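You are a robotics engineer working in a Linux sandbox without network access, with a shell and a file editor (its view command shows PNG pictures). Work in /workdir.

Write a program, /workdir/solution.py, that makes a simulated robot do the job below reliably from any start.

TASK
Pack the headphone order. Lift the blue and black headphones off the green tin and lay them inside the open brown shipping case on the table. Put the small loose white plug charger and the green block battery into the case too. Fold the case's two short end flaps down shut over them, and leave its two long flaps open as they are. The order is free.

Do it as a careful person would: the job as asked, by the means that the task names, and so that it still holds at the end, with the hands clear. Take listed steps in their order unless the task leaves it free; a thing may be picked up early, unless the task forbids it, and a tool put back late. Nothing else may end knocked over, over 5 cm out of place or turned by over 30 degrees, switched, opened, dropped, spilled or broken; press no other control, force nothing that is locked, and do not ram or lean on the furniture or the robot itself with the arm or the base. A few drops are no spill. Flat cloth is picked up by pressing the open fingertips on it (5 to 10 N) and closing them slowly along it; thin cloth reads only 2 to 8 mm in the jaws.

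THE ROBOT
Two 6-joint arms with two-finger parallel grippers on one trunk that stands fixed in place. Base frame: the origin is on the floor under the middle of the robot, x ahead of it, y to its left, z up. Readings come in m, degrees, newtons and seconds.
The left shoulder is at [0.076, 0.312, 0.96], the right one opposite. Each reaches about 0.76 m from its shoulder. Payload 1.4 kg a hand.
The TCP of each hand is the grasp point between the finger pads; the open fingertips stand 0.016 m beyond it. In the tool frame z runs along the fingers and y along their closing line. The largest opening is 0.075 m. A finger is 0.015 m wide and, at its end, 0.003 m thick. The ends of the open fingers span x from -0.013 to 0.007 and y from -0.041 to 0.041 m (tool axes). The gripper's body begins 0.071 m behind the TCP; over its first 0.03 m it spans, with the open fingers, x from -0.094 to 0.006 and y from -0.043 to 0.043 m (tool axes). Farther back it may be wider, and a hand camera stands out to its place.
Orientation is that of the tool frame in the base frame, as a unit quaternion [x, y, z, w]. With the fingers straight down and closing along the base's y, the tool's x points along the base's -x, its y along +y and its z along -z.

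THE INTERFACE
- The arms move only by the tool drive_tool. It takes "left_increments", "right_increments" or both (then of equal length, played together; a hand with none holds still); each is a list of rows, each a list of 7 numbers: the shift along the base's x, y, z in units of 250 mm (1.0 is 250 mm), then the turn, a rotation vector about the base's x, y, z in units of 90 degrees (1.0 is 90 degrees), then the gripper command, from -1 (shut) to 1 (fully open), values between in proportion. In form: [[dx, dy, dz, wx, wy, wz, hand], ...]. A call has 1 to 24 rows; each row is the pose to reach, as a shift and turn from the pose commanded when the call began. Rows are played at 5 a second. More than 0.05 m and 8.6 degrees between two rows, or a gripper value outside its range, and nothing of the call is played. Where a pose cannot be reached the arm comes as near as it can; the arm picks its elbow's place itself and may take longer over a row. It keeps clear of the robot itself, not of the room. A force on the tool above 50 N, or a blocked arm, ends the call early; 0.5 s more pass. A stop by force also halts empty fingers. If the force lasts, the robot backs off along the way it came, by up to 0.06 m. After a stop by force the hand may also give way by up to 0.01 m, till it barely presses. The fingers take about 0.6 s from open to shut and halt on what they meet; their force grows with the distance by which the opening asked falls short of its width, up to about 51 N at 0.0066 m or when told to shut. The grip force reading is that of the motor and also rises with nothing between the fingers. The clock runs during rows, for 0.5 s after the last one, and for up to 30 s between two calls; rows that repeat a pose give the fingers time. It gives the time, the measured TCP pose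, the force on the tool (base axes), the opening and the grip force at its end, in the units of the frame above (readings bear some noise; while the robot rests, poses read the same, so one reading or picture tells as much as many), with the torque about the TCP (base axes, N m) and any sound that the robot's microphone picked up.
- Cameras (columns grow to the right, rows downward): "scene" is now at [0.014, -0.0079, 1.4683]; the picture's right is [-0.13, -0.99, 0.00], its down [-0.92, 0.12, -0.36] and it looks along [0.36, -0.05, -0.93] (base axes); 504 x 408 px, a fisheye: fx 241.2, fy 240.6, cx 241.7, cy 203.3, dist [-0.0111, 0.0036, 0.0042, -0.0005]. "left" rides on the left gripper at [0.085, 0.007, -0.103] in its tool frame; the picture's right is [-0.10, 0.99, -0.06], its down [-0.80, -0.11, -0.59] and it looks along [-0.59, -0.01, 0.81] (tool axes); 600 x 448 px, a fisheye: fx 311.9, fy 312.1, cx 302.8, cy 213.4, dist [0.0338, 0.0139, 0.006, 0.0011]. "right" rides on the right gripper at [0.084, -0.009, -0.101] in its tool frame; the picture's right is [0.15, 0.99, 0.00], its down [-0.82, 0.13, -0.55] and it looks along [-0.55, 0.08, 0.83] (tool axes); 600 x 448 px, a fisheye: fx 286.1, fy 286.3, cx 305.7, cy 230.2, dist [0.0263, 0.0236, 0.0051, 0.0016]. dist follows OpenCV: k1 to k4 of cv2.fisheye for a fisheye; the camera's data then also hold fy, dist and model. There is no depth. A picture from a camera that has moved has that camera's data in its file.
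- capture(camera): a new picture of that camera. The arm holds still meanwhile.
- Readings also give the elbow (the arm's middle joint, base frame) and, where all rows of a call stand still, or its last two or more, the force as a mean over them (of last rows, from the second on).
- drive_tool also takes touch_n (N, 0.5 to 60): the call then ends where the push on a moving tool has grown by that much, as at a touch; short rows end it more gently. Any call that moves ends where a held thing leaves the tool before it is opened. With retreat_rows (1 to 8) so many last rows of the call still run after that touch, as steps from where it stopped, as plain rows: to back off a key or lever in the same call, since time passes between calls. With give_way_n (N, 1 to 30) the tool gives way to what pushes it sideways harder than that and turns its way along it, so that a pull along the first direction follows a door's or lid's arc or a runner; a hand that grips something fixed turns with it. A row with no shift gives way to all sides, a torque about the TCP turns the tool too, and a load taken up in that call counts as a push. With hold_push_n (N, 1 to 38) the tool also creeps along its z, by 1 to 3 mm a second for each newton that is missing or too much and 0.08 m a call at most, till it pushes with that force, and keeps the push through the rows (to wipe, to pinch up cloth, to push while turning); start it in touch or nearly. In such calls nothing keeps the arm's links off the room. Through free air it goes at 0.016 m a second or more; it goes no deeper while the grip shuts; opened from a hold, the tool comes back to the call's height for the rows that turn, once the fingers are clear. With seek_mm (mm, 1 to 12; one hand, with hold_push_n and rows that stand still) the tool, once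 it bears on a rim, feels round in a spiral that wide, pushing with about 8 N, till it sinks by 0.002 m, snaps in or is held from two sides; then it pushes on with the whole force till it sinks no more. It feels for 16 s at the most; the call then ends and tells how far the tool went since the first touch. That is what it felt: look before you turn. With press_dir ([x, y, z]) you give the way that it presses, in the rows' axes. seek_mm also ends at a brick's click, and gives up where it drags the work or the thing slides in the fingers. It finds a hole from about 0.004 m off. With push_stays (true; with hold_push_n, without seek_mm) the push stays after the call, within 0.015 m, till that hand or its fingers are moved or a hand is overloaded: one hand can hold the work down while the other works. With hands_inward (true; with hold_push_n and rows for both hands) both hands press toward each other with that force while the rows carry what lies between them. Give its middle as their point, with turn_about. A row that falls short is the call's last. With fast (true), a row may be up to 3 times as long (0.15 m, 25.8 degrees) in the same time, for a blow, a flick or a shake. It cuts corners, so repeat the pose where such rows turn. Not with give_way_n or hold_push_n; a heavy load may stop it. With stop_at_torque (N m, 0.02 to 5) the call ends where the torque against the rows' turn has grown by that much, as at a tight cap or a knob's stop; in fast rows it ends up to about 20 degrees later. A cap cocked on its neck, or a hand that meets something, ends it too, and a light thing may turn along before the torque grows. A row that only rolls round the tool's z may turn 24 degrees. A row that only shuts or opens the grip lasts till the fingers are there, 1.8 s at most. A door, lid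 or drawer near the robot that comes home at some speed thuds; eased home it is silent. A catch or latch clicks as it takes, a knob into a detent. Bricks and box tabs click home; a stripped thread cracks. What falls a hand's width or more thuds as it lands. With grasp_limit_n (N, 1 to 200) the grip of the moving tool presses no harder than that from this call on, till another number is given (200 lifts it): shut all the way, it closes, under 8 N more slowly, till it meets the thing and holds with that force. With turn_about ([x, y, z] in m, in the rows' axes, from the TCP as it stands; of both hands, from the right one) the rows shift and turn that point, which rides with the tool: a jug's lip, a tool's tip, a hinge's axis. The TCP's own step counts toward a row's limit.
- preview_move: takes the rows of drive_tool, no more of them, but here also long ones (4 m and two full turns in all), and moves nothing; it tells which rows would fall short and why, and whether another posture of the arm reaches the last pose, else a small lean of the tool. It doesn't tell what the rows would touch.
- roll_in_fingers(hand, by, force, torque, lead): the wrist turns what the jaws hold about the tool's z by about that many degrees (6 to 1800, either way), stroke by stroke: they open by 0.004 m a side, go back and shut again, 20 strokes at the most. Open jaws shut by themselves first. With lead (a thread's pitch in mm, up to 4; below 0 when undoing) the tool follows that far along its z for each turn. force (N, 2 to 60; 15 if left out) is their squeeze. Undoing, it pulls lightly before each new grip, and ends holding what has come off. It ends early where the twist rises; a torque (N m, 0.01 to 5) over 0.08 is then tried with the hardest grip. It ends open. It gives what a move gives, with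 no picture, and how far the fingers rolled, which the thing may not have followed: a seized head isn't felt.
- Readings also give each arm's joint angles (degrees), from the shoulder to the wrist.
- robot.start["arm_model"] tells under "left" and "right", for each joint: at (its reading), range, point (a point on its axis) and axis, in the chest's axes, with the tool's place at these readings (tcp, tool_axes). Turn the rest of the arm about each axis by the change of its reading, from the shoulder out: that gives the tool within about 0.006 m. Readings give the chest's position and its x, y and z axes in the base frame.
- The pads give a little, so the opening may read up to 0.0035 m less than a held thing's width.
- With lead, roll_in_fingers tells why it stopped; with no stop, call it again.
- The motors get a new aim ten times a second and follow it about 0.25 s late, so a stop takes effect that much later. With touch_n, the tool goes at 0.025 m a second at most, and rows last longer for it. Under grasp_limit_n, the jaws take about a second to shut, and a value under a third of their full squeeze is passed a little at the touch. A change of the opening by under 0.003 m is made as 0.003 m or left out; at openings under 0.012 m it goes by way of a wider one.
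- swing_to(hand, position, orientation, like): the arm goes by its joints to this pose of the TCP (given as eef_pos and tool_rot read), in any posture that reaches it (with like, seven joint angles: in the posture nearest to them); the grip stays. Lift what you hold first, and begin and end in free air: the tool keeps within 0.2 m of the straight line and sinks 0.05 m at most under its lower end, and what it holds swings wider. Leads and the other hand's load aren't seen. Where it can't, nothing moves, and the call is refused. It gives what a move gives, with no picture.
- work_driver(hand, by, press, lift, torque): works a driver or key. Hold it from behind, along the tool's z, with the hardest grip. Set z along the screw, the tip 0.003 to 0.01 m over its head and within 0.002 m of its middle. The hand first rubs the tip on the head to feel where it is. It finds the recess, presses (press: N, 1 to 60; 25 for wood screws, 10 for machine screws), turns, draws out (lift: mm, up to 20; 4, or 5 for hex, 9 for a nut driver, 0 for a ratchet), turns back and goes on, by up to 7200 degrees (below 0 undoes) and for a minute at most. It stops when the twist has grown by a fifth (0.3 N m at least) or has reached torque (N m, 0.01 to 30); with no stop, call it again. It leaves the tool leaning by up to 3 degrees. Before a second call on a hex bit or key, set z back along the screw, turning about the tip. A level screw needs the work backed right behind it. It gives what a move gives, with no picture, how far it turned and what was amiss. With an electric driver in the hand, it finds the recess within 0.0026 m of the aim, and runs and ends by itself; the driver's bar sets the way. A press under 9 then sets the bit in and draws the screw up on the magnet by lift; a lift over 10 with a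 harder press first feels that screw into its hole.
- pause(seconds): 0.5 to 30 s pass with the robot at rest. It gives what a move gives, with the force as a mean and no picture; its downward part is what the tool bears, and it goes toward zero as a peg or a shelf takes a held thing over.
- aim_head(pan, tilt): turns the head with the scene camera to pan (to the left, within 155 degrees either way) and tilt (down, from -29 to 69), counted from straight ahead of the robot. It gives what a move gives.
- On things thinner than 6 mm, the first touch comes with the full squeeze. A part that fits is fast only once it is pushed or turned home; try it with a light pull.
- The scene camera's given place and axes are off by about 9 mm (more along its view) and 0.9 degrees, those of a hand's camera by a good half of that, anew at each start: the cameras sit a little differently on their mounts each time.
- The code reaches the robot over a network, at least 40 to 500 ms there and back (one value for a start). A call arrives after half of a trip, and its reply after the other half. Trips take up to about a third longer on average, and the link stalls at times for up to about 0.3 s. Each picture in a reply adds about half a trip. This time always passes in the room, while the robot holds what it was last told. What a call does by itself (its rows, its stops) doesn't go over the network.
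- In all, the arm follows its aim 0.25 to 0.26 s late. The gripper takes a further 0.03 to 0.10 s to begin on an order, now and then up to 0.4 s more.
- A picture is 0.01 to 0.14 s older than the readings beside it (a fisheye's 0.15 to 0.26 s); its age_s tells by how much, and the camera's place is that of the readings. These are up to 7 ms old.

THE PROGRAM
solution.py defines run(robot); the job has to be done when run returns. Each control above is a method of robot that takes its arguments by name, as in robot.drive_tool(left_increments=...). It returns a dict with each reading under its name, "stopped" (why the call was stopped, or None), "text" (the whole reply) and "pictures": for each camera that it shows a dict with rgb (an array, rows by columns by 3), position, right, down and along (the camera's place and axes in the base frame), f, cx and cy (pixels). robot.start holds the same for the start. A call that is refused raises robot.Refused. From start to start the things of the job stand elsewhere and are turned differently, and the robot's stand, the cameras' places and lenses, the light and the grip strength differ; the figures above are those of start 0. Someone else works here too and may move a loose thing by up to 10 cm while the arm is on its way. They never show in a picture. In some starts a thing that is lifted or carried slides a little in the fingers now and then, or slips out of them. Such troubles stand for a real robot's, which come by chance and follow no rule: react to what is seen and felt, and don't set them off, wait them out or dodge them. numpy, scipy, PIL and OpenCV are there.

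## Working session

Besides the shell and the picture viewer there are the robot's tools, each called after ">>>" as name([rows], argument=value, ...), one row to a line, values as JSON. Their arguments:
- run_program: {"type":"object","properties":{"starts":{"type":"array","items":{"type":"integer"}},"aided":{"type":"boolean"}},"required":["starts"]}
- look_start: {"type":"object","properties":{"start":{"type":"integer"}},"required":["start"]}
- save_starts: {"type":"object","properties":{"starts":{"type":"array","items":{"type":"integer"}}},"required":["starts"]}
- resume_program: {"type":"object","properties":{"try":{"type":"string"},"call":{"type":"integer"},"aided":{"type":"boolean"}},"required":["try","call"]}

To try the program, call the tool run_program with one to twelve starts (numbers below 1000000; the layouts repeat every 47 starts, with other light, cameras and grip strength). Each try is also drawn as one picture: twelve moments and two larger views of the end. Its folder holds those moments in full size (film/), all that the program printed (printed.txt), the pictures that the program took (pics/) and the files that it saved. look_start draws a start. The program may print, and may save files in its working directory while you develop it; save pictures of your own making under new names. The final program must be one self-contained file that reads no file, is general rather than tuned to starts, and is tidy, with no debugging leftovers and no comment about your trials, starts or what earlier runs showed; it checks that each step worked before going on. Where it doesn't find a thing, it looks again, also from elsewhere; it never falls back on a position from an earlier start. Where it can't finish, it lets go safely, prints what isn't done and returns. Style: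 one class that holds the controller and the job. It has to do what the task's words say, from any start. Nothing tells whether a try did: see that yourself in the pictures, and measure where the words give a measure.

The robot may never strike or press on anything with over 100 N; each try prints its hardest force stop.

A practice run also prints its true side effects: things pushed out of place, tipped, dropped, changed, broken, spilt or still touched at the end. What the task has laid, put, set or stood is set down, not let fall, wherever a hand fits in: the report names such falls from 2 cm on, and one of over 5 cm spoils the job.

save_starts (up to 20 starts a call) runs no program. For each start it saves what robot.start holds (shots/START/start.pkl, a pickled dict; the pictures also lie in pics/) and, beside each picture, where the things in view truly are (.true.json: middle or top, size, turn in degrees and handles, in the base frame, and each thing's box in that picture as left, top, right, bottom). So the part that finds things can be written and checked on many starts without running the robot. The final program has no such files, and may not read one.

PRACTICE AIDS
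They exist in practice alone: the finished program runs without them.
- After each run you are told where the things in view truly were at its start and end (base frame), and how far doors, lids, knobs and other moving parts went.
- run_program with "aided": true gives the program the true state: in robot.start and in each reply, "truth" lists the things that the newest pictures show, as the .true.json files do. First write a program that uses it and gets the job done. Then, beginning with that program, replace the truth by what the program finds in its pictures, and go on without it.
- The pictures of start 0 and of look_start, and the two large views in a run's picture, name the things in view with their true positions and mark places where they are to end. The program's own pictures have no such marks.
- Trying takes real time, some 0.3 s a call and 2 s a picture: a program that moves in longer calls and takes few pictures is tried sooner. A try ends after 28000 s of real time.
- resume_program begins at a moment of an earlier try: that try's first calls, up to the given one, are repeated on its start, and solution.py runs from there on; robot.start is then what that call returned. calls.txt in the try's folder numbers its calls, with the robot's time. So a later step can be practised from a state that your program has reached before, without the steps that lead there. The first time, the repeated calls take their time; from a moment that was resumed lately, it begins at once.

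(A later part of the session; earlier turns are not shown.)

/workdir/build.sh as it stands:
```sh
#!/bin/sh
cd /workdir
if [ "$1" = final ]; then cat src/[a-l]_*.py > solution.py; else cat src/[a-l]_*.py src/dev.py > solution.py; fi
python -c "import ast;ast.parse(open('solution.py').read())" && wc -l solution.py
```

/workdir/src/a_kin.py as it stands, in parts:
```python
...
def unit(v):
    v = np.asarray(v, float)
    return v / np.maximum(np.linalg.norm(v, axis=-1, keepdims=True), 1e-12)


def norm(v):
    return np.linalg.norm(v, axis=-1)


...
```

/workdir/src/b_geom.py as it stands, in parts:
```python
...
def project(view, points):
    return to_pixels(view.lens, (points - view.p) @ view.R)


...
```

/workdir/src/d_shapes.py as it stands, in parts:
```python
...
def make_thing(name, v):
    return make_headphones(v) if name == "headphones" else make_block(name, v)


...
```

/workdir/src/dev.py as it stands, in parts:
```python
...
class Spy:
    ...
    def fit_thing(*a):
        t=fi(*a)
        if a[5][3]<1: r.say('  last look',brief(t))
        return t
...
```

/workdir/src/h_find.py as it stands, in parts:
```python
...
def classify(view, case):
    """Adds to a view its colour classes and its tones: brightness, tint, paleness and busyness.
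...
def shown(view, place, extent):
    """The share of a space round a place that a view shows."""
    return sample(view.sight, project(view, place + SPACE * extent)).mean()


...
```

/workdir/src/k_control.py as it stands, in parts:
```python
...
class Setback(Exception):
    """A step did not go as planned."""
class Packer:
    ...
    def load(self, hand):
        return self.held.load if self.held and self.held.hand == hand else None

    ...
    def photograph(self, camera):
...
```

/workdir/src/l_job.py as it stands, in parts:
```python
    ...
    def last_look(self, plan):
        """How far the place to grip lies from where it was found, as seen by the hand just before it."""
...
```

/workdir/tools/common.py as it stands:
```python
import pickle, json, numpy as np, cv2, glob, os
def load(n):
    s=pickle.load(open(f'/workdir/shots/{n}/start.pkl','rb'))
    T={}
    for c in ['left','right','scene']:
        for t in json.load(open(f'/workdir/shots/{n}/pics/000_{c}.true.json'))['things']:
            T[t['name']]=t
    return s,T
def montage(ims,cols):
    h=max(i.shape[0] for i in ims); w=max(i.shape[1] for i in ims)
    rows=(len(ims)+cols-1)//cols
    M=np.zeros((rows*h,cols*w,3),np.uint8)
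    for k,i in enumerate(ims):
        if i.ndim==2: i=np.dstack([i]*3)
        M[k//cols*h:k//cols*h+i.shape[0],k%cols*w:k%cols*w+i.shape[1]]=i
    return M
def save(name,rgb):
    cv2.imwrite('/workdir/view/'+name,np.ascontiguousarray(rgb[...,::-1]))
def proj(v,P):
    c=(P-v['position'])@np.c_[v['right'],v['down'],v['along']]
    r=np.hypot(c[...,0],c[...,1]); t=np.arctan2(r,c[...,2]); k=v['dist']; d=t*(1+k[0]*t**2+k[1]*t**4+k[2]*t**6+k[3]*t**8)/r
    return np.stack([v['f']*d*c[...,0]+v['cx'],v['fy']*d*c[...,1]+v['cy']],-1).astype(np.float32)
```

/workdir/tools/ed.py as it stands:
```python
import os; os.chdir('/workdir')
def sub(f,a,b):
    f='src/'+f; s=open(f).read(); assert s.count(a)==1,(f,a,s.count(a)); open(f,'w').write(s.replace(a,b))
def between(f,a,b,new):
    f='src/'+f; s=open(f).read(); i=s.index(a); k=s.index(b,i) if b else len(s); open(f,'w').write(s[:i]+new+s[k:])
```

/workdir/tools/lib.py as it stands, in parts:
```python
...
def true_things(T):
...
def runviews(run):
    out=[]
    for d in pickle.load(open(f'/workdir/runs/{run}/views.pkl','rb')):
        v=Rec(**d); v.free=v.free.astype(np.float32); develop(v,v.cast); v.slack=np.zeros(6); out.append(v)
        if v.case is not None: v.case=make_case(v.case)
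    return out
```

```bash
cd /workdir/tools; cat > t_last.py <<'EOF'
from lib import *
import re
ims=[]
for run in sys.argv[1:]:
    L=open(f'/workdir/runs/{run}/log.txt').read().split('\n'); V=None
    for i,l in enumerate(L):
        if l.startswith('! last_look'):
            name=l.split()[3]; n=int([re.search(r'#(\d+) capture',x) for x in L[:i] if 'capture' in x][-1].group(1))
            V=V or runviews(run); v=[v for v in V if v.n==n][0]
            f=[x for x in L[:i] if 'found {name='+name in x][-1]; th=make_thing(name,np.array(re.search(r' v=\[([^]]*)\]',f).group(1).split(),float))
            classify(v,v.case); im=(v.rgb*(0.6+0.4*v.sight[...,None])).astype(np.uint8)
            for t,c in ((th,(255,0,0)),(true_things(v.T)[name],(0,255,0))):
                for p in project(v,t.balls[:,:3]): cv2.circle(im,tuple(np.int32(p)),3,c,-1)
            cv2.putText(im,f'{run} {n} {name}',(5,25),0,0.8,(255,255,0),2); ims.append(cv2.resize(im,(375,280),interpolation=cv2.INTER_AREA))
save('a.png',montage(ims[:12],4)); print(len(ims))
EOF
python t_last.py 009_start5 010_start30 010_start39 010_start40 010_start41 010_start44; cd ..; grep -n -B12 -A3 "held thing left" runs/010_start40/log.txt | head -24 | cut -c1-200
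```

```text
10
456-   #150 right 1 t 370.9 [0.6967, -0.3465, 0.8086] F [3.6, -3.7, 3.5] open 0.075 0.0  
457-> set_grip right 0.000 30
458-   #151 right 3 t 373.5 [0.7008, -0.3438, 0.8051] F [1.6, -0.3, 2.1] open 0.0485 26.7  
459-   #152 right 19 t 378.2 [0.6985, -0.3732, 0.9226] F [11.1, -3.7, 0.5] open 0.0485 26.9  
460-> set_down [ 0.407  1.172  0.747  0.765  0.694 -1.157] {name=charger v=[0.57  0.009 0.795 1.658 0.044 0.036 0.025]}
461-> approach right [ 0.407  1.172  0.747  0.765  0.694 -1.157] 0.035
462-> travel right [ 0.421  1.002  0.548  0.981  0.623 -1.204]
463-   #153 right 24 t 384.0 [0.6386, -0.0878, 1.0969] F [-7.9, -1.5, -1.7] open 0.0485 26.6  
464-   #154 right 8 t 386.4 [0.5764, -0.0021, 0.9646] F [5.3, 1.0, 0.1] open 0.0483 25.9  
465-> confirm_case
466-> photograph scene
467-   #156 capture scene
468:   #157 right 15 t 393.0 [0.5726, -0.0037, 0.855] F [12.1, 3.4, -0.5] open 0.0234 0.1 stopped in row 15 (right hand): the held thing left the tool; the commanded pose is now the measured one ['sto
469:! approach stopped in row 15 (right hand): the held thing left the tool; the commanded pose is now the measured one
470:! set_down stopped in row 15 (right hand): the held thing left the tool; the commanded pose is now the measured one
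471:! pack stopped in row 15 (right hand): the held thing left the tool; the commanded pose is now the measured one
472-> recover
473-> set_grip right 0.000 30
474-   #159 right 3 t 396.2 [0.572, -0.0031, 0.8551] F [-4.1, -0.6, -0.5] open 0.0 42.0  
```

View /workdir/view/a.png

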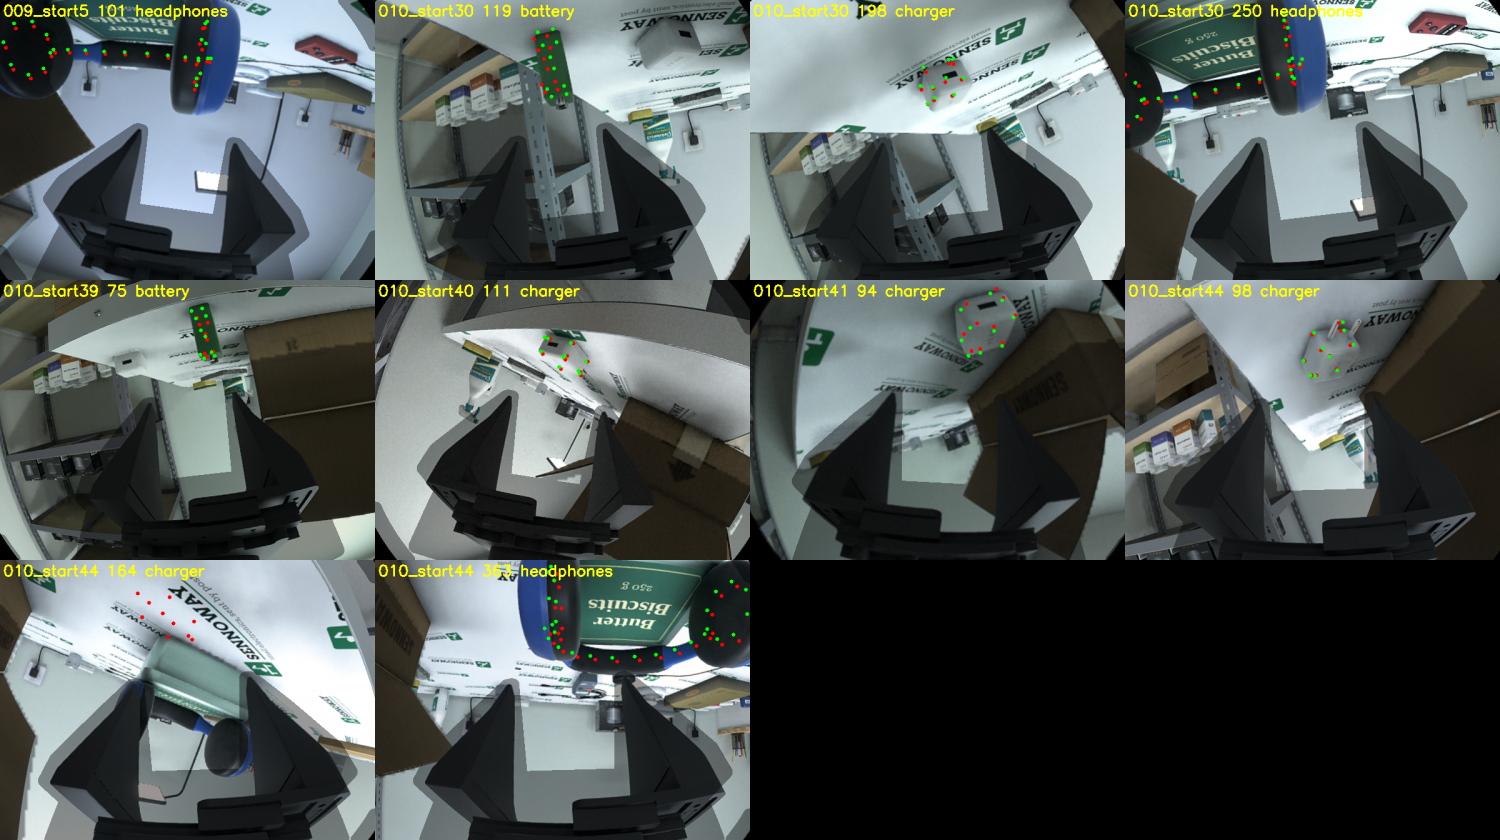

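```bash
cd /workdir/tools; cat > t_moved.py <<'EOF'
from lib import *
for run in sys.argv[1:]:
    D=pickle.load(open(f'/workdir/runs/{run}/views.pkl','rb')); last={}; o=[]
    for d in D:
        for k in ('headphones','plug charger','block battery','empty shipping case','biscuit tin'):
            if k in d['T']:
                t=d['T'][k]; c=np.array(t['centre'])
                if k in last and 0.004<norm(c-last[k][0])<0.115 and abs(c[2]-last[k][0][2])<0.02: o.append('%s@%d %s %d'%(k.split()[-1][:4],d['n'],((c-last[k][0])*1000).round().astype(int).tolist(),t['yaw']-last[k][1]))
                last[k]=c,t['yaw']
    print(run,'; '.join(o))
EOF
python t_moved.py $(cd ../runs; ls -d 007* 008* 009* 010*)
cat > /tmp/e.py <<'EOF'
exec(open('/workdir/tools/ed.py').read())
between('l_job.py','    def last_look','    def take','''    def last_look(self, plan):
        """How far the place to grip lies from where it was found, across the sight of the hand just before it."""
        thing, view = plan.thing, classify(self.photograph(plan.hand), self.case)
        seen = fit_thing(thing.name, [view], self.case, thing.stance, thing.u, np.array([0.02, 0.02, 0.008, 0.35, 0.03]))
        shift, sight = min((grip.point - plan.grip.point for grip in seen.grips), key=norm), unit(plan.grip.point - view.p)
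        shift -= (shift @ sight) * sight
        if seen.quality > 0.3 and norm(shift) < 0.018 and abs(seen.v[3] - thing.v[3]) < 0.3:
            return shift * [1, 1, 0.5]
        if shown(view, plan.grip.point, 0.02) < 0.3 or any(norm(thing.middle - p) < 0.01 for p in self.doubted):
            return np.zeros(3)
        self.doubted.append(thing.middle)
        raise Setback(f"the {thing.name} cannot be seen where expected")

''')
EOF
python /tmp/e.py; cd ..; ./build.sh
```

```text
007_start0 batt@63 [-1, 5, -2] 2; char@95 [3, 3, -7] -2; head@140 [-59, 5, 0] -20; char@140 [-29, 16, 0] -20; batt@140 [-48, 4, 0] -20; case@140 [-56, 12, 0] -20
007_start33 batt@65 [3, 0, -3] -4
008_start1 char@102 [-65, -1, 0] 19
008_start7 char@145 [-76, -18, 0] -3; batt@145 [-80, -21, 0] -3; case@145 [-79, -19, 0] -3
009_start0 batt@94 [29, 12, -15] 0; head@139 [-8, -37, 0] -26; char@139 [-11, -33, 0] -26; batt@139 [4, -54, 0] -26; case@139 [-7, -22, 0] -26; head@182 [7, 19, 0] 23; char@182 [8, 15, 0] 23; batt@182 [-3, 33, 0] 22; case@182 [5, 6, 0] 23
009_start3 head@139 [3, 5, 0] 1; char@139 [3, 5, 0] 1; batt@139 [3, 4, 0] 0; case@139 [2, 4, 0] 1
009_start5 head@154 [-53, 11, 0] 27; char@154 [-45, 5, 0] 27; batt@154 [-17, -3, 0] -333; case@154 [-33, -10, 0] 26; head@195 [51, 4, 0] -25; char@195 [43, 8, 0] -24; batt@195 [17, 16, 0] 335; case@195 [32, 22, 0] -24
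009_start7 batt@125 [-107, -14, 0] 4; case@125 [-113, -13, 0] 3; head@196 [108, 12, 0] -4; char@196 [112, 20, 0] -4; batt@196 [108, 14, 0] -5; case@196 [109, 15, 0] -4
010_start30 case@109 [-16, 45, 1] -22; batt@188 [-40, 46, 0] 3; case@188 [-40, 43, 0] 3; head@330 [60, -56, 0] 20; char@330 [21, -113, 0] 21; batt@330 [47, -54, 0] 21; case@330 [56, -78, 0] 21
010_start39 batt@140 [-76, -33, 0] -25; case@140 [-67, -46, 0] -26; tin@191 [3, -4, 0] 0; head@244 [2, 26, 0] -1; char@244 [4, 28, 0] -1; batt@244 [2, 27, 0] -1; case@244 [4, 27, 0] -1
010_start40 case@62 [-90, 56, 0] -3; batt@103 [-29, -80, 0] 3; case@103 [-32, -83, 0] 3; batt@138 [-2, -14, 0] -27; case@138 [25, 1, 0] -28; char@190 [-28, -13, 0] 27; batt@190 [6, 15, 0] 26; case@190 [-21, 0, 0] 27
010_start41 batt@215 [111, 20, 0] 19
010_start44 
010_start46 head@40 [7, -6, 0] 3; case@98 [-49, 51, 0] -2; batt@137 [40, -38, 0] 27; case@137 [13, -61, 0] 27; batt@171 [-105, 31, 0] -4; case@171 [-102, 34, 0] -3
1900 solution.py
```

>>> run_program(starts=[2,4,6,8,9,10,11,12,13,14,15,16], aided=true)

```text
start 2: the program ran to its end; ended at 494 s after 206 calls; force stops 0; side effects: plug charger was let fall 3 cm into its place; picture: runs/011_start2/film.png
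truly, at the start (base frame, m): headphones middle [0.568, 0.329, 0.784], turned -96.0 degrees; case top [0.588, 0.062, 0.71], turned -35.0 degrees; plug charger middle [0.585, -0.201, 0.717], turned -154.0 degrees; empty shipping case middle [0.588, 0.062, 0.754], turned -35.0 degrees; block battery middle [0.435, -0.228, 0.728], turned 59.0 degrees; empty shipping case right flap middle [0.73, -0.039, 0.836], turned to 51.8 degrees (shut -90.0, open 60.0); empty shipping case left flap middle [0.472, 0.145, 0.855], turned to 11.7 degrees (shut -90.0, open 60.0); empty shipping case front flap middle [0.505, -0.055, 0.844], turned to 45.0 degrees (shut -90.0, open 60.0); biscuit tin lid middle [0.567, 0.329, 0.747], turned -96.0 degrees
truly, at the end (base frame, m): headphones middle [0.623, 0.065, 0.742], turned -82.0 degrees; case top [0.59, 0.068, 0.71], turned -34.0 degrees; plug charger middle [0.619, 0.092, 0.722], turned -116.0 degrees; empty shipping case middle [0.59, 0.068, 0.754], turned -34.0 degrees; block battery middle [0.637, 0.063, 0.733], turned 66.0 degrees; empty shipping case right flap middle [0.656, 0.024, 0.803], turned to -90.0 degrees (shut -90.0, open 60.0); empty shipping case left flap middle [0.524, 0.112, 0.803], turned to -90.0 degrees (shut -90.0, open 60.0)
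truly, parts that move: empty shipping case right flap turns from -90 (shut) to 60 (open) degrees: 51.8 at the start, -90 to 52.3 on the way, -90 at the end; empty shipping case left flap turns from -90 (shut) to 60 (open) degrees: 11.7 at the start, -90 to 14.5 on the way, -90 at the end; empty shipping case front flap turns from -90 (shut) to 60 (open) degrees: 45 at the start, 45 to 45.6 on the way, 45.6 at the end; empty shipping case back flap turns from -90 (shut) to 60 (open) degrees: 45 at the start, 45 to 45.7 on the way, 45.7 at the end; sound meter hold button slides from 0 (shut) to 1 (open) mm: -0 at the start, -0 to -0 on the way, -0 at the end; music player plus button slides from 0 (shut) to 1 (open) mm: -0 at the start, -0 to -0 on the way, -0 at the end; spray bottle trigger turns from 0 (shut) to 20 (open) degrees: -0 at the start, -0 to -0 on the way, -0 at the end; music player play button slides from 0 (shut) to 1 (open) mm: -0 at the start, -0 to -0 on the way, -0 at the end
The order is packed and the end flaps are shut.

start 4: the program ran to its end; ended at 435 s after 165 calls; force stops 0; side effects: none; picture: runs/011_start4/film.png
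truly, at the start (base frame, m): headphones middle [0.412, 0.197, 0.818], turned -67.0 degrees; case top [0.523, -0.042, 0.74], turned 34.0 degrees; plug charger middle [0.66, -0.243, 0.747], turned -79.0 degrees; empty shipping case middle [0.523, -0.042, 0.786], turned 34.0 degrees; block battery middle [0.564, -0.281, 0.758], turned -34.0 degrees; empty shipping case right flap middle [0.671, 0.058, 0.879], turned to 42.9 degrees (shut -90.0, open 60.0); empty shipping case left flap middle [0.379, -0.14, 0.882], turned to 38.8 degrees (shut -90.0, open 60.0); biscuit tin lid middle [0.412, 0.197, 0.779], turned -67.0 degrees; biscuit tin middle [0.412, 0.197, 0.758], turned -67.0 degrees; audio lead speaker plug middle [0.45, 0.423, 0.77], turned -127.0 degrees; black speaker middle [0.477, 0.403, 0.759], turned -36.0 degrees; empty shipping case back flap middle [0.438, 0.084, 0.882], turned to 45.0 degrees (shut -90.0, open 60.0); music player minus button middle [0.279, 0.438, 0.749], slid to -0.0 (shut 0.0, open 0.001); music player plus button middle [0.299, 0.454, 0.749], slid to -0.0 (shut 0.0, open 0.001); music player play button middle [0.277, 0.46, 0.749], slid to -0.0 (shut 0.0, open 0.001); music player middle [0.27, 0.47, 0.742], turned 39.0 degrees
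truly, at the end (base frame, m): headphones middle [0.567, -0.003, 0.774], turned -10.0 degrees; case top [0.525, -0.043, 0.74], turned 34.0 degrees; empty shipping case middle [0.525, -0.043, 0.786], turned 34.0 degrees; block battery middle [0.546, 0.007, 0.763], turned -29.0 degrees; empty shipping case right flap middle [0.594, 0.004, 0.838], turned to -90.0 degrees (shut -90.0, open 60.0); empty shipping case left flap middle [0.455, -0.09, 0.838], turned to -90.0 degrees (shut -90.0, open 60.0)
truly, parts that move: empty shipping case right flap turns from -90 (shut) to 60 (open) degrees: 42.9 at the start, -90 to 42.9 on the way, -90 at the end; empty shipping case left flap turns from -90 (shut) to 60 (open) degrees: 38.8 at the start, -90 to 39 on the way, -90 at the end; empty shipping case back flap turns from -90 (shut) to 60 (open) degrees: 45 at the start, 45 to 45.4 on the way, 45.4 at the end; music player minus button slides from 0 (shut) to 1 (open) mm: -0 at the start, -0 to -0 on the way, -0 at the end; music player plus button slides from 0 (shut) to 1 (open) mm: -0 at the start, -0 to -0 on the way, -0 at the end; music player play button slides from 0 (shut) to 1 (open) mm: -0 at the start, -0 to -0 on the way, -0 at the end; empty shipping case front flap turns from -90 (shut) to 60 (open) degrees: 45.1 at the start, 45.1 to 45.5 on the way, 45.5 at the end; spray bottle trigger turns from 0 (shut) to 20 (open) degrees: -0 at the start, -0 to -0 on the way, -0 at the end
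The order is packed and the end flaps are shut.

start 6: the program ran to its end; ended at 413 s after 172 calls; force stops 0; side effects: none; picture: runs/011_start6/film.png
truly, at the start (base frame, m): headphones middle [0.611, 0.332, 0.828], turned -104.0 degrees; case top [0.598, 0.04, 0.747], turned 123.0 degrees; plug charger middle [0.461, -0.18, 0.753], turned 169.0 degrees; empty shipping case middle [0.598, 0.04, 0.795], turned 123.0 degrees; block battery middle [0.435, -0.289, 0.764], turned 97.0 degrees; empty shipping case right flap middle [0.495, 0.199, 0.887], turned to 48.5 degrees (shut -90.0, open 60.0); empty shipping case left flap middle [0.682, -0.091, 0.906], turned to 9.7 degrees (shut -90.0, open 60.0); empty shipping case back flap middle [0.465, -0.046, 0.894], turned to 45.0 degrees (shut -90.0, open 60.0); pine board middle [0.461, 0.841, 0.751], turned -89.0 degrees; biscuit tin lid middle [0.61, 0.332, 0.787], turned -104.0 degrees; biscuit tin middle [0.61, 0.332, 0.766], turned -104.0 degrees; music player middle [0.663, 0.642, 0.748], turned 1.0 degrees
truly, at the end (base frame, m): headphones middle [0.585, 0.059, 0.782], turned -10.0 degrees; case top [0.586, 0.028, 0.747], turned 121.0 degrees; plug charger middle [0.573, -0.018, 0.759], turned 101.0 degrees; empty shipping case middle [0.586, 0.028, 0.795], turned 121.0 degrees; block battery middle [0.556, 0.052, 0.77], turned 117.0 degrees; empty shipping case right flap middle [0.542, 0.102, 0.849], turned to -90.0 degrees (shut -90.0, open 60.0); empty shipping case left flap middle [0.631, -0.047, 0.849], turned to -90.0 degrees (shut -90.0, open 60.0)
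truly, parts that move: empty shipping case right flap turns from -90 (shut) to 60 (open) degrees: 48.5 at the start, -90 to 49.7 on the way, -90 at the end; empty shipping case left flap turns from -90 (shut) to 60 (open) degrees: 9.7 at the start, -90 to 9.9 on the way, -90 at the end; empty shipping case back flap turns from -90 (shut) to 60 (open) degrees: 45 at the start, 45 to 45.4 on the way, 45.4 at the end; empty shipping case front flap turns from -90 (shut) to 60 (open) degrees: 45.1 at the start, 45.1 to 45.6 on the way, 45.6 at the end; music player minus button slides from 0 (shut) to 1 (open) mm: -0 at the start, -0 to -0 on the way, -0 at the end; music player plus button slides from 0 (shut) to 1 (open) mm: -0 at the start, -0 to -0 on the way, -0 at the end; music player play button slides from 0 (shut) to 1 (open) mm: -0 at the start, -0 to -0 on the way, -0 at the end
The order is packed and the end flaps are shut.

start 8: the program ran to its end; ended at 490 s after 211 calls; force stops 0; side effects: none; picture: runs/011_start8/film.png
truly, at the start (base frame, m): headphones middle [0.363, 0.227, 0.796], turned -37.0 degrees; case top [0.588, -0.048, 0.722], turned 54.0 degrees; empty shipping case middle [0.588, -0.048, 0.765], turned 54.0 degrees; empty shipping case right flap middle [0.692, 0.095, 0.846], turned to 54.0 degrees (shut -90.0, open 60.0); empty shipping case left flap middle [0.488, -0.186, 0.853], turned to 44.3 degrees (shut -90.0, open 60.0); biscuit tin lid middle [0.362, 0.226, 0.758], turned -37.0 degrees; empty shipping case back flap middle [0.471, 0.037, 0.856], turned to 45.0 degrees (shut -90.0, open 60.0); biscuit tin middle [0.362, 0.226, 0.739], turned -37.0 degrees; audio lead speaker plug middle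 [0.405, 0.459, 0.752], turned -120.0 degrees; music player minus button middle [0.237, 0.453, 0.731], slid to -0.0 (shut 0.0, open 0.001); black speaker middle [0.434, 0.442, 0.741], turned -30.0 degrees; music player plus button middle [0.255, 0.471, 0.731], slid to -0.0 (shut 0.0, open 0.001); music player play button middle [0.233, 0.475, 0.731], slid to -0.0 (shut 0.0, open 0.001); music player middle [0.225, 0.483, 0.724], turned 45.0 degrees; audio lead jack plug middle [0.189, 0.518, 0.724], turned -135.0 degrees; empty shipping case front flap middle [0.705, -0.133, 0.856], turned to 45.1 degrees (shut -90.0, open 60.0)
truly, at the end (base frame, m): headphones middle [0.594, -0.011, 0.754], turned 1.0 degrees; case top [0.581, -0.041, 0.722], turned 56.0 degrees; plug charger middle [0.597, -0.059, 0.734], turned 95.0 degrees; empty shipping case middle [0.581, -0.041, 0.765], turned 56.0 degrees; block battery middle [0.569, 0.007, 0.744], turned -170.0 degrees; empty shipping case right flap middle [0.626, 0.024, 0.815], turned to -90.0 degrees (shut -90.0, open 60.0); empty shipping case left flap middle [0.536, -0.107, 0.815], turned to -90.0 degrees (shut -90.0, open 60.0)
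truly, parts that move: empty shipping case right flap turns from -90 (shut) to 60 (open) degrees: 54 at the start, -90 to 54.3 on the way, -90 at the end; empty shipping case left flap turns from -90 (shut) to 60 (open) degrees: 44.3 at the start, -90 to 44.7 on the way, -90 at the end; empty shipping case back flap turns from -90 (shut) to 60 (open) degrees: 45 at the start, 45 to 45.5 on the way, 45.5 at the end; music player minus button slides from 0 (shut) to 1 (open) mm: -0 at the start, -0 to -0 on the way, -0 at the end; music player plus button slides from 0 (shut) to 1 (open) mm: -0 at the start, -0 to -0 on the way, -0 at the end; music player play button slides from 0 (shut) to 1 (open) mm: -0 at the start, -0 to -0 on the way, -0 at the end; empty shipping case front flap turns from -90 (shut) to 60 (open) degrees: 45.1 at the start, 45.1 to 45.6 on the way, 45.6 at the end; spray bottle trigger turns from 0 (shut) to 20 (open) degrees: -0 at the start, -0 to -0 on the way, -0 at the end
The order is packed and the end flaps are shut.

start 9: the program ran to its end; ended at 432 s after 195 calls; force stops 0; side effects: none; picture: runs/011_start9/film.png
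truly, at the start (base frame, m): headphones middle [0.684, 0.596, 0.921], turned -83.0 degrees; case top [0.594, 0.246, 0.83], turned 175.0 degrees; plug charger middle [0.68, -0.107, 0.836], turned -163.0 degrees; empty shipping case middle [0.594, 0.246, 0.884], turned 175.0 degrees; block battery middle [0.43, -0.072, 0.85], turned -144.0 degrees; empty shipping case right flap middle [0.398, 0.265, 1.001], turned to 30.1 degrees (shut -90.0, open 60.0); empty shipping case left flap middle [0.81, 0.225, 0.982], turned to 55.0 degrees (shut -90.0, open 60.0); empty shipping case front flap middle [0.611, 0.423, 0.995], turned to 45.2 degrees (shut -90.0, open 60.0); empty shipping case back flap middle [0.577, 0.07, 0.996], turned to 45.1 degrees (shut -90.0, open 60.0)
truly, at the end (base frame, m): headphones middle [0.65, 0.21, 0.869], turned -148.0 degrees; plug charger middle [0.616, 0.237, 0.842], turned 149.0 degrees; empty shipping case middle [0.594, 0.227, 0.884], turned 171.0 degrees; block battery middle [0.533, 0.296, 0.856], turned -29.0 degrees; empty shipping case right flap middle [0.497, 0.242, 0.945], turned to -90.0 degrees (shut -90.0, open 60.0); empty shipping case left flap middle [0.807, 0.194, 0.985], turned to 52.5 degrees (shut -90.0, open 60.0)
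truly, parts that move: empty shipping case right flap turns from -90 (shut) to 60 (open) degrees: 30.1 at the start, -90 to 33.3 on the way, -90 at the end; empty shipping case left flap turns from -90 (shut) to 60 (open) degrees: 55 at the start, 52.3 to 55.2 on the way, 52.5 at the end; empty shipping case front flap turns from -90 (shut) to 60 (open) degrees: 45.2 at the start, 45.2 to 45.5 on the way, 45.5 at the end; empty shipping case back flap turns from -90 (shut) to 60 (open) degrees: 45.1 at the start, 45.1 to 45.4 on the way, 45.4 at the end; music player minus button slides from 0 (shut) to 1 (open) mm: -0 at the start, -0 to -0 on the way, -0 at the end; sound meter hold button slides from 0 (shut) to 1 (open) mm: -0 at the start, -0 to -0 on the way, -0 at the end; sound meter power button slides from 0 (shut) to 1 (open) mm: -0 at the start, -0 to -0 on the way, -0 at the end
Setback: a flap is out of reach.
Setback: a flap is out of reach.
Setback: a flap is out of reach.
Not done: folding the far flap.

start 10: the program ran to its end; ended at 468 s after 200 calls; force stops 0; side effects: none; picture: runs/011_start10/film.png
truly, at the start (base frame, m): headphones middle [0.72, 0.372, 0.889], turned -89.0 degrees; case top [0.67, -0.021, 0.803], turned -116.0 degrees; plug charger middle [0.597, -0.284, 0.81], turned 162.0 degrees; empty shipping case middle [0.67, -0.021, 0.854], turned -116.0 degrees; block battery middle [0.532, -0.349, 0.822], turned 160.0 degrees; empty shipping case right flap middle [0.588, -0.192, 0.963], turned to 33.8 degrees (shut -90.0, open 60.0); empty shipping case left flap middle [0.747, 0.139, 0.969], turned to 22.1 degrees (shut -90.0, open 60.0); empty shipping case front flap middle [0.519,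 0.052, 0.959], turned to 45.1 degrees (shut -90.0, open 60.0); biscuit tin lid middle [0.719, 0.372, 0.846], turned -89.0 degrees; biscuit tin middle [0.719, 0.372, 0.823], turned -89.0 degrees
truly, at the end (base frame, m): headphones middle [0.694, -0.064, 0.84], turned 171.0 degrees; case top [0.685, -0.009, 0.803], turned -113.0 degrees; plug charger middle [0.728, 0.053, 0.816], turned -120.0 degrees; empty shipping case middle [0.685, -0.009, 0.854], turned -113.0 degrees; block battery middle [0.713, -0.007, 0.828], turned 119.0 degrees; empty shipping case right flap middle [0.648, -0.094, 0.911], turned to -90.0 degrees (shut -90.0, open 60.0); empty shipping case left flap middle [0.722, 0.076, 0.911], turned to -90.0 degrees (shut -90.0, open 60.0)
truly, parts that move: empty shipping case right flap turns from -90 (shut) to 60 (open) degrees: 33.8 at the start, -90 to 34.4 on the way, -90 at the end; empty shipping case left flap turns from -90 (shut) to 60 (open) degrees: 22.1 at the start, -90 to 22.3 on the way, -90 at the end; empty shipping case front flap turns from -90 (shut) to 60 (open) degrees: 45.1 at the start, 45.1 to 46.3 on the way, 46.3 at the end; empty shipping case back flap turns from -90 (shut) to 60 (open) degrees: 45 at the start, 45 to 45.4 on the way, 45.4 at the end; sound meter hold button slides from 0 (shut) to 1 (open) mm: -0 at the start, -0 to -0 on the way, -0 at the end; sound meter power button slides from 0 (shut) to 1 (open) mm: -0 at the start, -0 to -0 on the way, -0 at the end
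The order is packed and the end flaps are shut.

start 11: the program ran to its end; ended at 351 s after 139 calls; force stops 0; side effects: none; picture: runs/011_start11/film.png
truly, at the start (base frame, m): headphones middle [0.569, 0.278, 0.785], turned -111.0 degrees; case top [0.517, -0.03, 0.71], turned -173.0 degrees; plug charger middle [0.42, -0.283, 0.716], turned 6.0 degrees; empty shipping case middle [0.517, -0.03, 0.755], turned -173.0 degrees; block battery middle [0.346, -0.343, 0.728], turned -9.0 degrees; empty shipping case right flap middle [0.341, -0.051, 0.838], turned to 51.6 degrees (shut -90.0, open 60.0); empty shipping case left flap middle [0.664, -0.013, 0.857], turned to 15.0 degrees (shut -90.0, open 60.0); empty shipping case back flap middle [0.534, -0.175, 0.847], turned to 45.1 degrees (shut -90.0, open 60.0); empty shipping case front flap middle [0.5, 0.115, 0.847], turned to 45.0 degrees (shut -90.0, open 60.0); biscuit tin lid middle [0.568, 0.278, 0.748], turned -111.0 degrees; biscuit tin middle [0.568, 0.278, 0.728], turned -111.0 degrees
truly, at the end (base frame, m): headphones middle [0.545, -0.034, 0.743], turned -96.0 degrees; case top [0.517, -0.03, 0.71], turned -173.0 degrees; plug charger middle [0.545, -0.044, 0.722], turned -28.0 degrees; empty shipping case middle [0.517, -0.03, 0.755], turned -173.0 degrees; block battery middle [0.437, -0.004, 0.733], turned 49.0 degrees; empty shipping case right flap middle [0.437, -0.04, 0.805], turned to -90.0 degrees (shut -90.0, open 60.0); empty shipping case left flap middle [0.597, -0.021, 0.805], turned to -90.0 degrees (shut -90.0, open 60.0)
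truly, parts that move: empty shipping case right flap turns from -90 (shut) to 60 (open) degrees: 51.6 at the start, -90 to 51.7 on the way, -90 at the end; empty shipping case left flap turns from -90 (shut) to 60 (open) degrees: 15 at the start, -90 to 15 on the way, -90 at the end; empty shipping case back flap turns from -90 (shut) to 60 (open) degrees: 45.1 at the start, 45.1 to 45.4 on the way, 45.4 at the end; empty shipping case front flap turns from -90 (shut) to 60 (open) degrees: 45 at the start, 45 to 45.2 on the way, 45.2 at the end; music player minus button slides from 0 (shut) to 1 (open) mm: -0 at the start, -0 to -0 on the way, -0 at the end; music player plus button slides from 0 (shut) to 1 (open) mm: -0 at the start, -0 to -0 on the way, -0 at the end; music player play button slides from 0 (shut) to 1 (open) mm: -0 at the start, -0 to -0 on the way, -0 at the end
The order is packed and the end flaps are shut.

start 12: the program ran to its end; ended at 447 s after 207 calls; force stops 0; side effects: none; picture: runs/011_start12/film.png
truly, at the start (base frame, m): headphones middle [0.627, 0.419, 0.899], turned -104.0 degrees; case top [0.583, 0.149, 0.809], turned 2.0 degrees; plug charger middle [0.584, -0.277, 0.816], turned 31.0 degrees; empty shipping case middle [0.583, 0.149, 0.858], turned 2.0 degrees; block battery middle [0.58, -0.229, 0.828], turned -161.0 degrees; empty shipping case right flap middle [0.767, 0.157, 0.963], turned to 35.3 degrees (shut -90.0, open 60.0); empty shipping case left flap middle [0.409, 0.142, 0.97], turned to 22.7 degrees (shut -90.0, open 60.0); empty shipping case back flap middle [0.576, 0.312, 0.961], turned to 45.0 degrees (shut -90.0, open 60.0); biscuit tin lid middle [0.627, 0.419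, 0.854], turned -104.0 degrees; biscuit tin middle [0.627, 0.419, 0.83], turned -104.0 degrees; empty shipping case front flap middle [0.589, -0.014, 0.961], turned to 45.1 degrees (shut -90.0, open 60.0)
truly, at the end (base frame, m): headphones middle [0.649, 0.123, 0.848], turned -91.0 degrees; plug charger middle [0.507, 0.189, 0.822], turned 99.0 degrees; empty shipping case middle [0.598, 0.143, 0.858], turned -1.0 degrees; block battery middle [0.631, 0.133, 0.834], turned -68.0 degrees; empty shipping case right flap middle [0.687, 0.142, 0.914], turned to -90.0 degrees (shut -90.0, open 60.0); empty shipping case left flap middle [0.508, 0.145, 0.914], turned to -90.0 degrees (shut -90.0, open 60.0)
truly, parts that move: empty shipping case right flap turns from -90 (shut) to 60 (open) degrees: 35.3 at the start, -90 to 35.5 on the way, -90 at the end; empty shipping case left flap turns from -90 (shut) to 60 (open) degrees: 22.7 at the start, -90 to 27.4 on the way, -90 at the end; empty shipping case back flap turns from -90 (shut) to 60 (open) degrees: 45 at the start, 45 to 45.4 on the way, 45.4 at the end; empty shipping case front flap turns from -90 (shut) to 60 (open) degrees: 45.1 at the start, 45.1 to 45.9 on the way, 45.9 at the end; music player play button slides from 0 (shut) to 1 (open) mm: -0 at the start, -0 to -0 on the way, -0 at the end; music player minus button slides from 0 (shut) to 1 (open) mm: -0 at the start, -0 to -0 on the way, -0 at the end; music player plus button slides from 0 (shut) to 1 (open) mm: -0 at the start, -0 to -0 on the way, -0 at the end
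The order is packed and the end flaps are shut.

start 13: the program did not end by itself; ended at 97 s after 41 calls; force stops 0; side effects: none; picture: runs/011_start13/film.png
truly, at the start (base frame, m): headphones middle [0.729, 0.263, 0.793], turned -83.0 degrees; case top [0.57, 0.015, 0.717], turned -9.0 degrees; empty shipping case middle [0.57, 0.015, 0.762], turned -9.0 degrees; block battery middle [0.472, -0.268, 0.735], turned 98.0 degrees; empty shipping case right flap middle [0.719, -0.008, 0.865], turned to 16.3 degrees (shut -90.0, open 60.0); empty shipping case left flap middle [0.419, 0.039, 0.864], turned to 19.0 degrees (shut -90.0, open 60.0); empty shipping case front flap middle [0.548, -0.13, 0.855], turned to 45.0 degrees (shut -90.0, open 60.0)
truly, at the end (base frame, m): headphones middle [0.729, 0.263, 0.793], turned -83.0 degrees; case top [0.57, 0.015, 0.717], turned -9.0 degrees; plug charger middle [0.622, -0.33, 0.723], turned -85.0 degrees; empty shipping case middle [0.57, 0.015, 0.762], turned -9.0 degrees; block battery middle [0.472, -0.268, 0.735], turned 98.0 degrees; empty shipping case right flap middle [0.719, -0.008, 0.865], turned to 16.3 degrees (shut -90.0, open 60.0); empty shipping case left flap middle [0.419, 0.039, 0.864], turned to 19.0 degrees (shut -90.0, open 60.0); empty shipping case back flap middle [0.593, 0.161, 0.855], turned to 45.0 degrees (shut -90.0, open 60.0); biscuit tin lid middle [0.728, 0.263, 0.755], turned -83.0 degrees; biscuit tin middle [0.728, 0.263, 0.735], turned -83.0 degrees; music player play button middle [0.785, 0.519, 0.726], slid to -0.0 (shut 0.0, open 0.001); music player middle [0.786, 0.531, 0.719], turned -4.0 degrees; audio lead speaker plug middle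 [0.884, 0.378, 0.747], turned -170.0 degrees; black speaker middle [0.89, 0.346, 0.736], turned -79.0 degrees; audio lead jack plug middle [0.79, 0.581, 0.719], turned 176.0 degrees
truly, parts that move: empty shipping case right flap turns from -90 (shut) to 60 (open) degrees: 16.3 at the start, 16.3 to 16.3 on the way, 16.3 at the end; empty shipping case left flap turns from -90 (shut) to 60 (open) degrees: 19 at the start, 19 to 19 on the way, 19 at the end; empty shipping case front flap turns from -90 (shut) to 60 (open) degrees: 45 at the start, 45 to 45 on the way, 45 at the end; empty shipping case back flap turns from -90 (shut) to 60 (open) degrees: 45 at the start, 45 to 45 on the way, 45 at the end; music player play button slides from 0 (shut) to 1 (open) mm: -0 at the start, -0 to -0 on the way, -0 at the end

start 14: the program ran to its end; ended at 373 s after 166 calls; force stops 0; side effects: none; picture: runs/011_start14/film.png
truly, at the start (base frame, m): headphones middle [0.575, 0.408, 0.925], turned -100.0 degrees; case top [0.503, 0.051, 0.831], turned 79.0 degrees; plug charger middle [0.454, -0.284, 0.838], turned 95.0 degrees; empty shipping case middle [0.503, 0.051, 0.887], turned 79.0 degrees; block battery middle [0.445, -0.216, 0.85], turned 49.0 degrees; empty shipping case right flap middle [0.544, 0.269, 0.991], turned to 52.0 degrees (shut -90.0, open 60.0); empty shipping case left flap middle [0.465, -0.151, 1.007], turned to 32.0 degrees (shut -90.0, open 60.0); biscuit tin lid middle [0.575, 0.408, 0.878], turned -100.0 degrees; biscuit tin middle [0.575, 0.408, 0.853], turned -100.0 degrees; empty shipping case back flap middle [0.323, 0.084, 1.002], turned to 45.0 degrees (shut -90.0, open 60.0); empty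 shipping case front flap middle [0.683, 0.017, 1.002], turned to 45.2 degrees (shut -90.0, open 60.0)
truly, at the end (base frame, m): headphones middle [0.514, 0.005, 0.872], turned -135.0 degrees; case top [0.503, 0.05, 0.831], turned 79.0 degrees; plug charger middle [0.465, 0.051, 0.845], turned -77.0 degrees; empty shipping case middle [0.503, 0.05, 0.887], turned 79.0 degrees; block battery middle [0.535, 0.005, 0.857], turned 19.0 degrees; empty shipping case right flap middle [0.521, 0.15, 0.949], turned to -90.0 degrees (shut -90.0, open 60.0); empty shipping case left flap middle [0.484, -0.049, 0.949], turned to -90.0 degrees (shut -90.0, open 60.0)
truly, parts that move: empty shipping case right flap turns from -90 (shut) to 60 (open) degrees: 52 at the start, -90 to 52 on the way, -90 at the end; empty shipping case left flap turns from -90 (shut) to 60 (open) degrees: 32 at the start, -90 to 32.2 on the way, -90 at the end; empty shipping case back flap turns from -90 (shut) to 60 (open) degrees: 45 at the start, 45 to 45.2 on the way, 45.2 at the end; empty shipping case front flap turns from -90 (shut) to 60 (open) degrees: 45.2 at the start, 45.2 to 45.6 on the way, 45.6 at the end; music player play button slides from 0 (shut) to 2 (open) mm: -0 at the start, -0 to -0 on the way, -0 at the end; music player minus button slides from 0 (shut) to 2 (open) mm: -0 at the start, -0 to -0 on the way, -0 at the end; music player plus button slides from 0 (shut) to 2 (open) mm: -0 at the start, -0 to -0 on the way, -0 at the end
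The order is packed and the end flaps are shut.

start 15: the program did not end by itself; ended at 250 s after 93 calls; force stops 0; side effects: none; picture: runs/011_start15/film.png
truly, at the start (base frame, m): headphones middle [0.54, 0.259, 0.795], turned -90.0 degrees; case top [0.495, -0.115, 0.721], turned 0.0 degrees; empty shipping case middle [0.495, -0.115, 0.765], turned 0.0 degrees; block battery middle [0.357, -0.278, 0.738], turned 144.0 degrees; empty shipping case right flap middle [0.65, -0.114, 0.863], turned to 24.0 degrees (shut -90.0, open 60.0); empty shipping case left flap middle [0.323, -0.116, 0.851], turned to 46.4 degrees (shut -90.0, open 60.0); empty shipping case front flap middle [0.496, -0.26, 0.856], turned to 45.1 degrees (shut -90.0, open 60.0); empty shipping case back flap middle [0.494, 0.029, 0.856], turned to 45.1 degrees (shut -90.0, open 60.0); biscuit tin lid middle [0.54, 0.259, 0.758], turned -90.0 degrees; biscuit tin middle [0.54, 0.259, 0.738], turned -90.0 degrees
truly, at the end (base frame, m): headphones middle [0.54, 0.259, 0.795], turned -90.0 degrees; case top [0.495, -0.115, 0.721], turned 0.0 degrees; empty shipping case middle [0.495, -0.115, 0.765], turned 0.0 degrees; block battery middle [0.357, -0.278, 0.738], turned 144.0 degrees; empty shipping case right flap middle [0.65, -0.114, 0.863], turned to 24.0 degrees (shut -90.0, open 60.0); empty shipping case left flap middle [0.323, -0.116, 0.851], turned to 46.4 degrees (shut -90.0, open 60.0); empty shipping case front flap middle [0.496, -0.26, 0.856], turned to 45.1 degrees (shut -90.0, open 60.0); empty shipping case back flap middle [0.494, 0.029, 0.856], turned to 45.1 degrees (shut -90.0, open 60.0)
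truly, parts that move: empty shipping case right flap turns from -90 (shut) to 60 (open) degrees: 24 at the start, 24 to 24 on the way, 24 at the end; empty shipping case left flap turns from -90 (shut) to 60 (open) degrees: 46.4 at the start, 46.4 to 46.4 on the way, 46.4 at the end; empty shipping case front flap turns from -90 (shut) to 60 (open) degrees: 45.1 at the start, 45.1 to 45.1 on the way, 45.1 at the end; empty shipping case back flap turns from -90 (shut) to 60 (open) degrees: 45.1 at the start, 45.1 to 45.1 on the way, 45.1 at the end; music player play button slides from 0 (shut) to 1 (open) mm: -0 at the start, -0 to -0 on the way, -0 at the end; black speaker minus button slides from 0 (shut) to 1 (open) mm: -0 at the start, -0 to -0 on the way, -0 at the end; sound meter hold button slides from 0 (shut) to 1 (open) mm: -0 at the start, -0 to -0 on the way, -0 at the end; sound meter power button slides from 0 (shut) to 1 (open) mm: -0 at the start, -0 to -0 on the way, -0 at the end
Setback: the charger cannot be found.

start 16: the program ran to its end; ended at 2078 s after 920 calls; force stops 0; side effects: case was pushed out of place; picture: runs/011_start16/film.png
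truly, at the start (base frame, m): headphones middle [0.671, 0.309, 0.896], turned -94.0 degrees; case top [0.539, -0.122, 0.809], turned -102.0 degrees; plug charger middle [0.496, -0.368, 0.816], turned -98.0 degrees; empty shipping case middle [0.539, -0.122, 0.86], turned -102.0 degrees; block battery middle [0.426, -0.369, 0.829], turned 79.0 degrees; empty shipping case right flap middle [0.498, -0.304, 0.972], turned to 30.0 degrees (shut -90.0, open 60.0); empty shipping case left flap middle [0.581, 0.068, 0.966], turned to 39.7 degrees (shut -90.0, open 60.0); biscuit tin lid middle [0.67, 0.309, 0.852], turned -94.0 degrees; biscuit tin middle [0.67, 0.309, 0.83], turned -94.0 degrees; empty shipping case front flap middle [0.375, -0.086, 0.966], turned to 45.1 degrees (shut -90.0, open 60.0); empty shipping case back flap middle [0.703, -0.158, 0.966], turned to 45.0 degrees (shut -90.0, open 60.0); music player minus button middle [0.698, 0.594, 0.819], slid to -0.0 (shut 0.0, open 0.001)
truly, at the end (base frame, m): headphones middle [0.671, 0.309, 0.896], turned -94.0 degrees; case top [0.556, -0.193, 0.809], turned -114.0 degrees; plug charger middle [0.491, -0.375, 0.816], turned -103.0 degrees; empty shipping case middle [0.556, -0.193, 0.86], turned -114.0 degrees; block battery middle [0.426, -0.369, 0.829], turned 79.0 degrees; empty shipping case right flap middle [0.474, -0.38, 0.955], turned to 53.3 degrees (shut -90.0, open 60.0); empty shipping case left flap middle [0.634, -0.014, 0.965], turned to 40.5 degrees (shut -90.0, open 60.0)
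truly, parts that move: empty shipping case right flap turns from -90 (shut) to 60 (open) degrees: 30 at the start, 22 to 53.3 on the way, 53.3 at the end; empty shipping case left flap turns from -90 (shut) to 60 (open) degrees: 39.7 at the start, 39.7 to 40.5 on the way, 40.5 at the end; empty shipping case front flap turns from -90 (shut) to 60 (open) degrees: 45.1 at the start, 45.1 to 45.9 on the way, 45.9 at the end; empty shipping case back flap turns from -90 (shut) to 60 (open) degrees: 45 at the start, 45 to 50 on the way, 50 at the end; music player minus button slides from 0 (shut) to 1 (open) mm: -0 at the start, -0 to -0 on the way, -0 at the end
Setback: the charger cannot be found.
Setback: the headphones cannot be found.
Setback: the case has been moved.
Setback: the battery cannot be found.
Setback: the battery cannot be found.
Setback: the battery cannot be found.
Setback: the battery cannot be found.
Setback: the battery cannot be found.
Setback: the charger cannot be found.
Setback: the charger cannot be found.
Setback: the charger cannot be found.
Setback: the charger cannot be got at.
Setback: the charger cannot be found.
Setback: the charger cannot be got at.
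Setback: the headphones cannot be found.
Setback: the headphones cannot be found.
Setback: the headphones cannot be found.
Setback: the headphones cannot be found.
Setback: the headphones cannot be found.
Setback: the headphones cannot be found.
Setback: no hand can slide the case.
Not done: packing the battery, packing the charger, packing the headphones, folding the flaps.
```

```bash
cd /workdir; free -m; for r in 13 15; do echo == $r; ls runs/011_start$r; cat runs/011_start$r/printed.txt; tail -4 runs/011_start$r/log.txt | cut -c1-200; tail -2 runs/011_start$r/calls.txt | cut -c1-200; done; dmesg 2>/dev/null | tail -5; cat /sys/fs/cgroup/memory.events /sys/fs/cgroup/memory.max /sys/fs/cgroup/memory.peak 2>/dev/null; df -h /workdir | tail -1; du -sh runs
```

```text
               total        used        free      shared  buff/cache   available
Mem:            3983         300        3749          13         115        3683
Swap:              0           0           0
== 13
calls.txt
film
film.png
log.txt
pics
printed.txt
solution.py
> travel left [ 0.344  0.769  1.089  0.854 -0.544 -1.587]
   #39 left 16 t 96.1 [0.6038, 0.3594, 0.9667] F [-10.6, -4.7, -2.0] open 0.0751 0.1  
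> photograph left
   #41 capture left
40 97.2 s pause
41 97.3 s capture
== 15
calls.txt
film
film.png
log.txt
pics
printed.txt
solution.py
Setback: the charger cannot be found.
> travel left [-0.848  0.639  1.658 -0.166  0.352 -1.785]
   #91 left 10 t 248.7 [0.4772, -0.1413, 0.914] F [6.1, -7.8, -0.9] open 0.0749 0.0  
> photograph left
   #93 capture left
92 249.9 s pause
93 250.1 s capture
/dev/vda        252G  3.6G   78G   5% /
2.0G	runs
```

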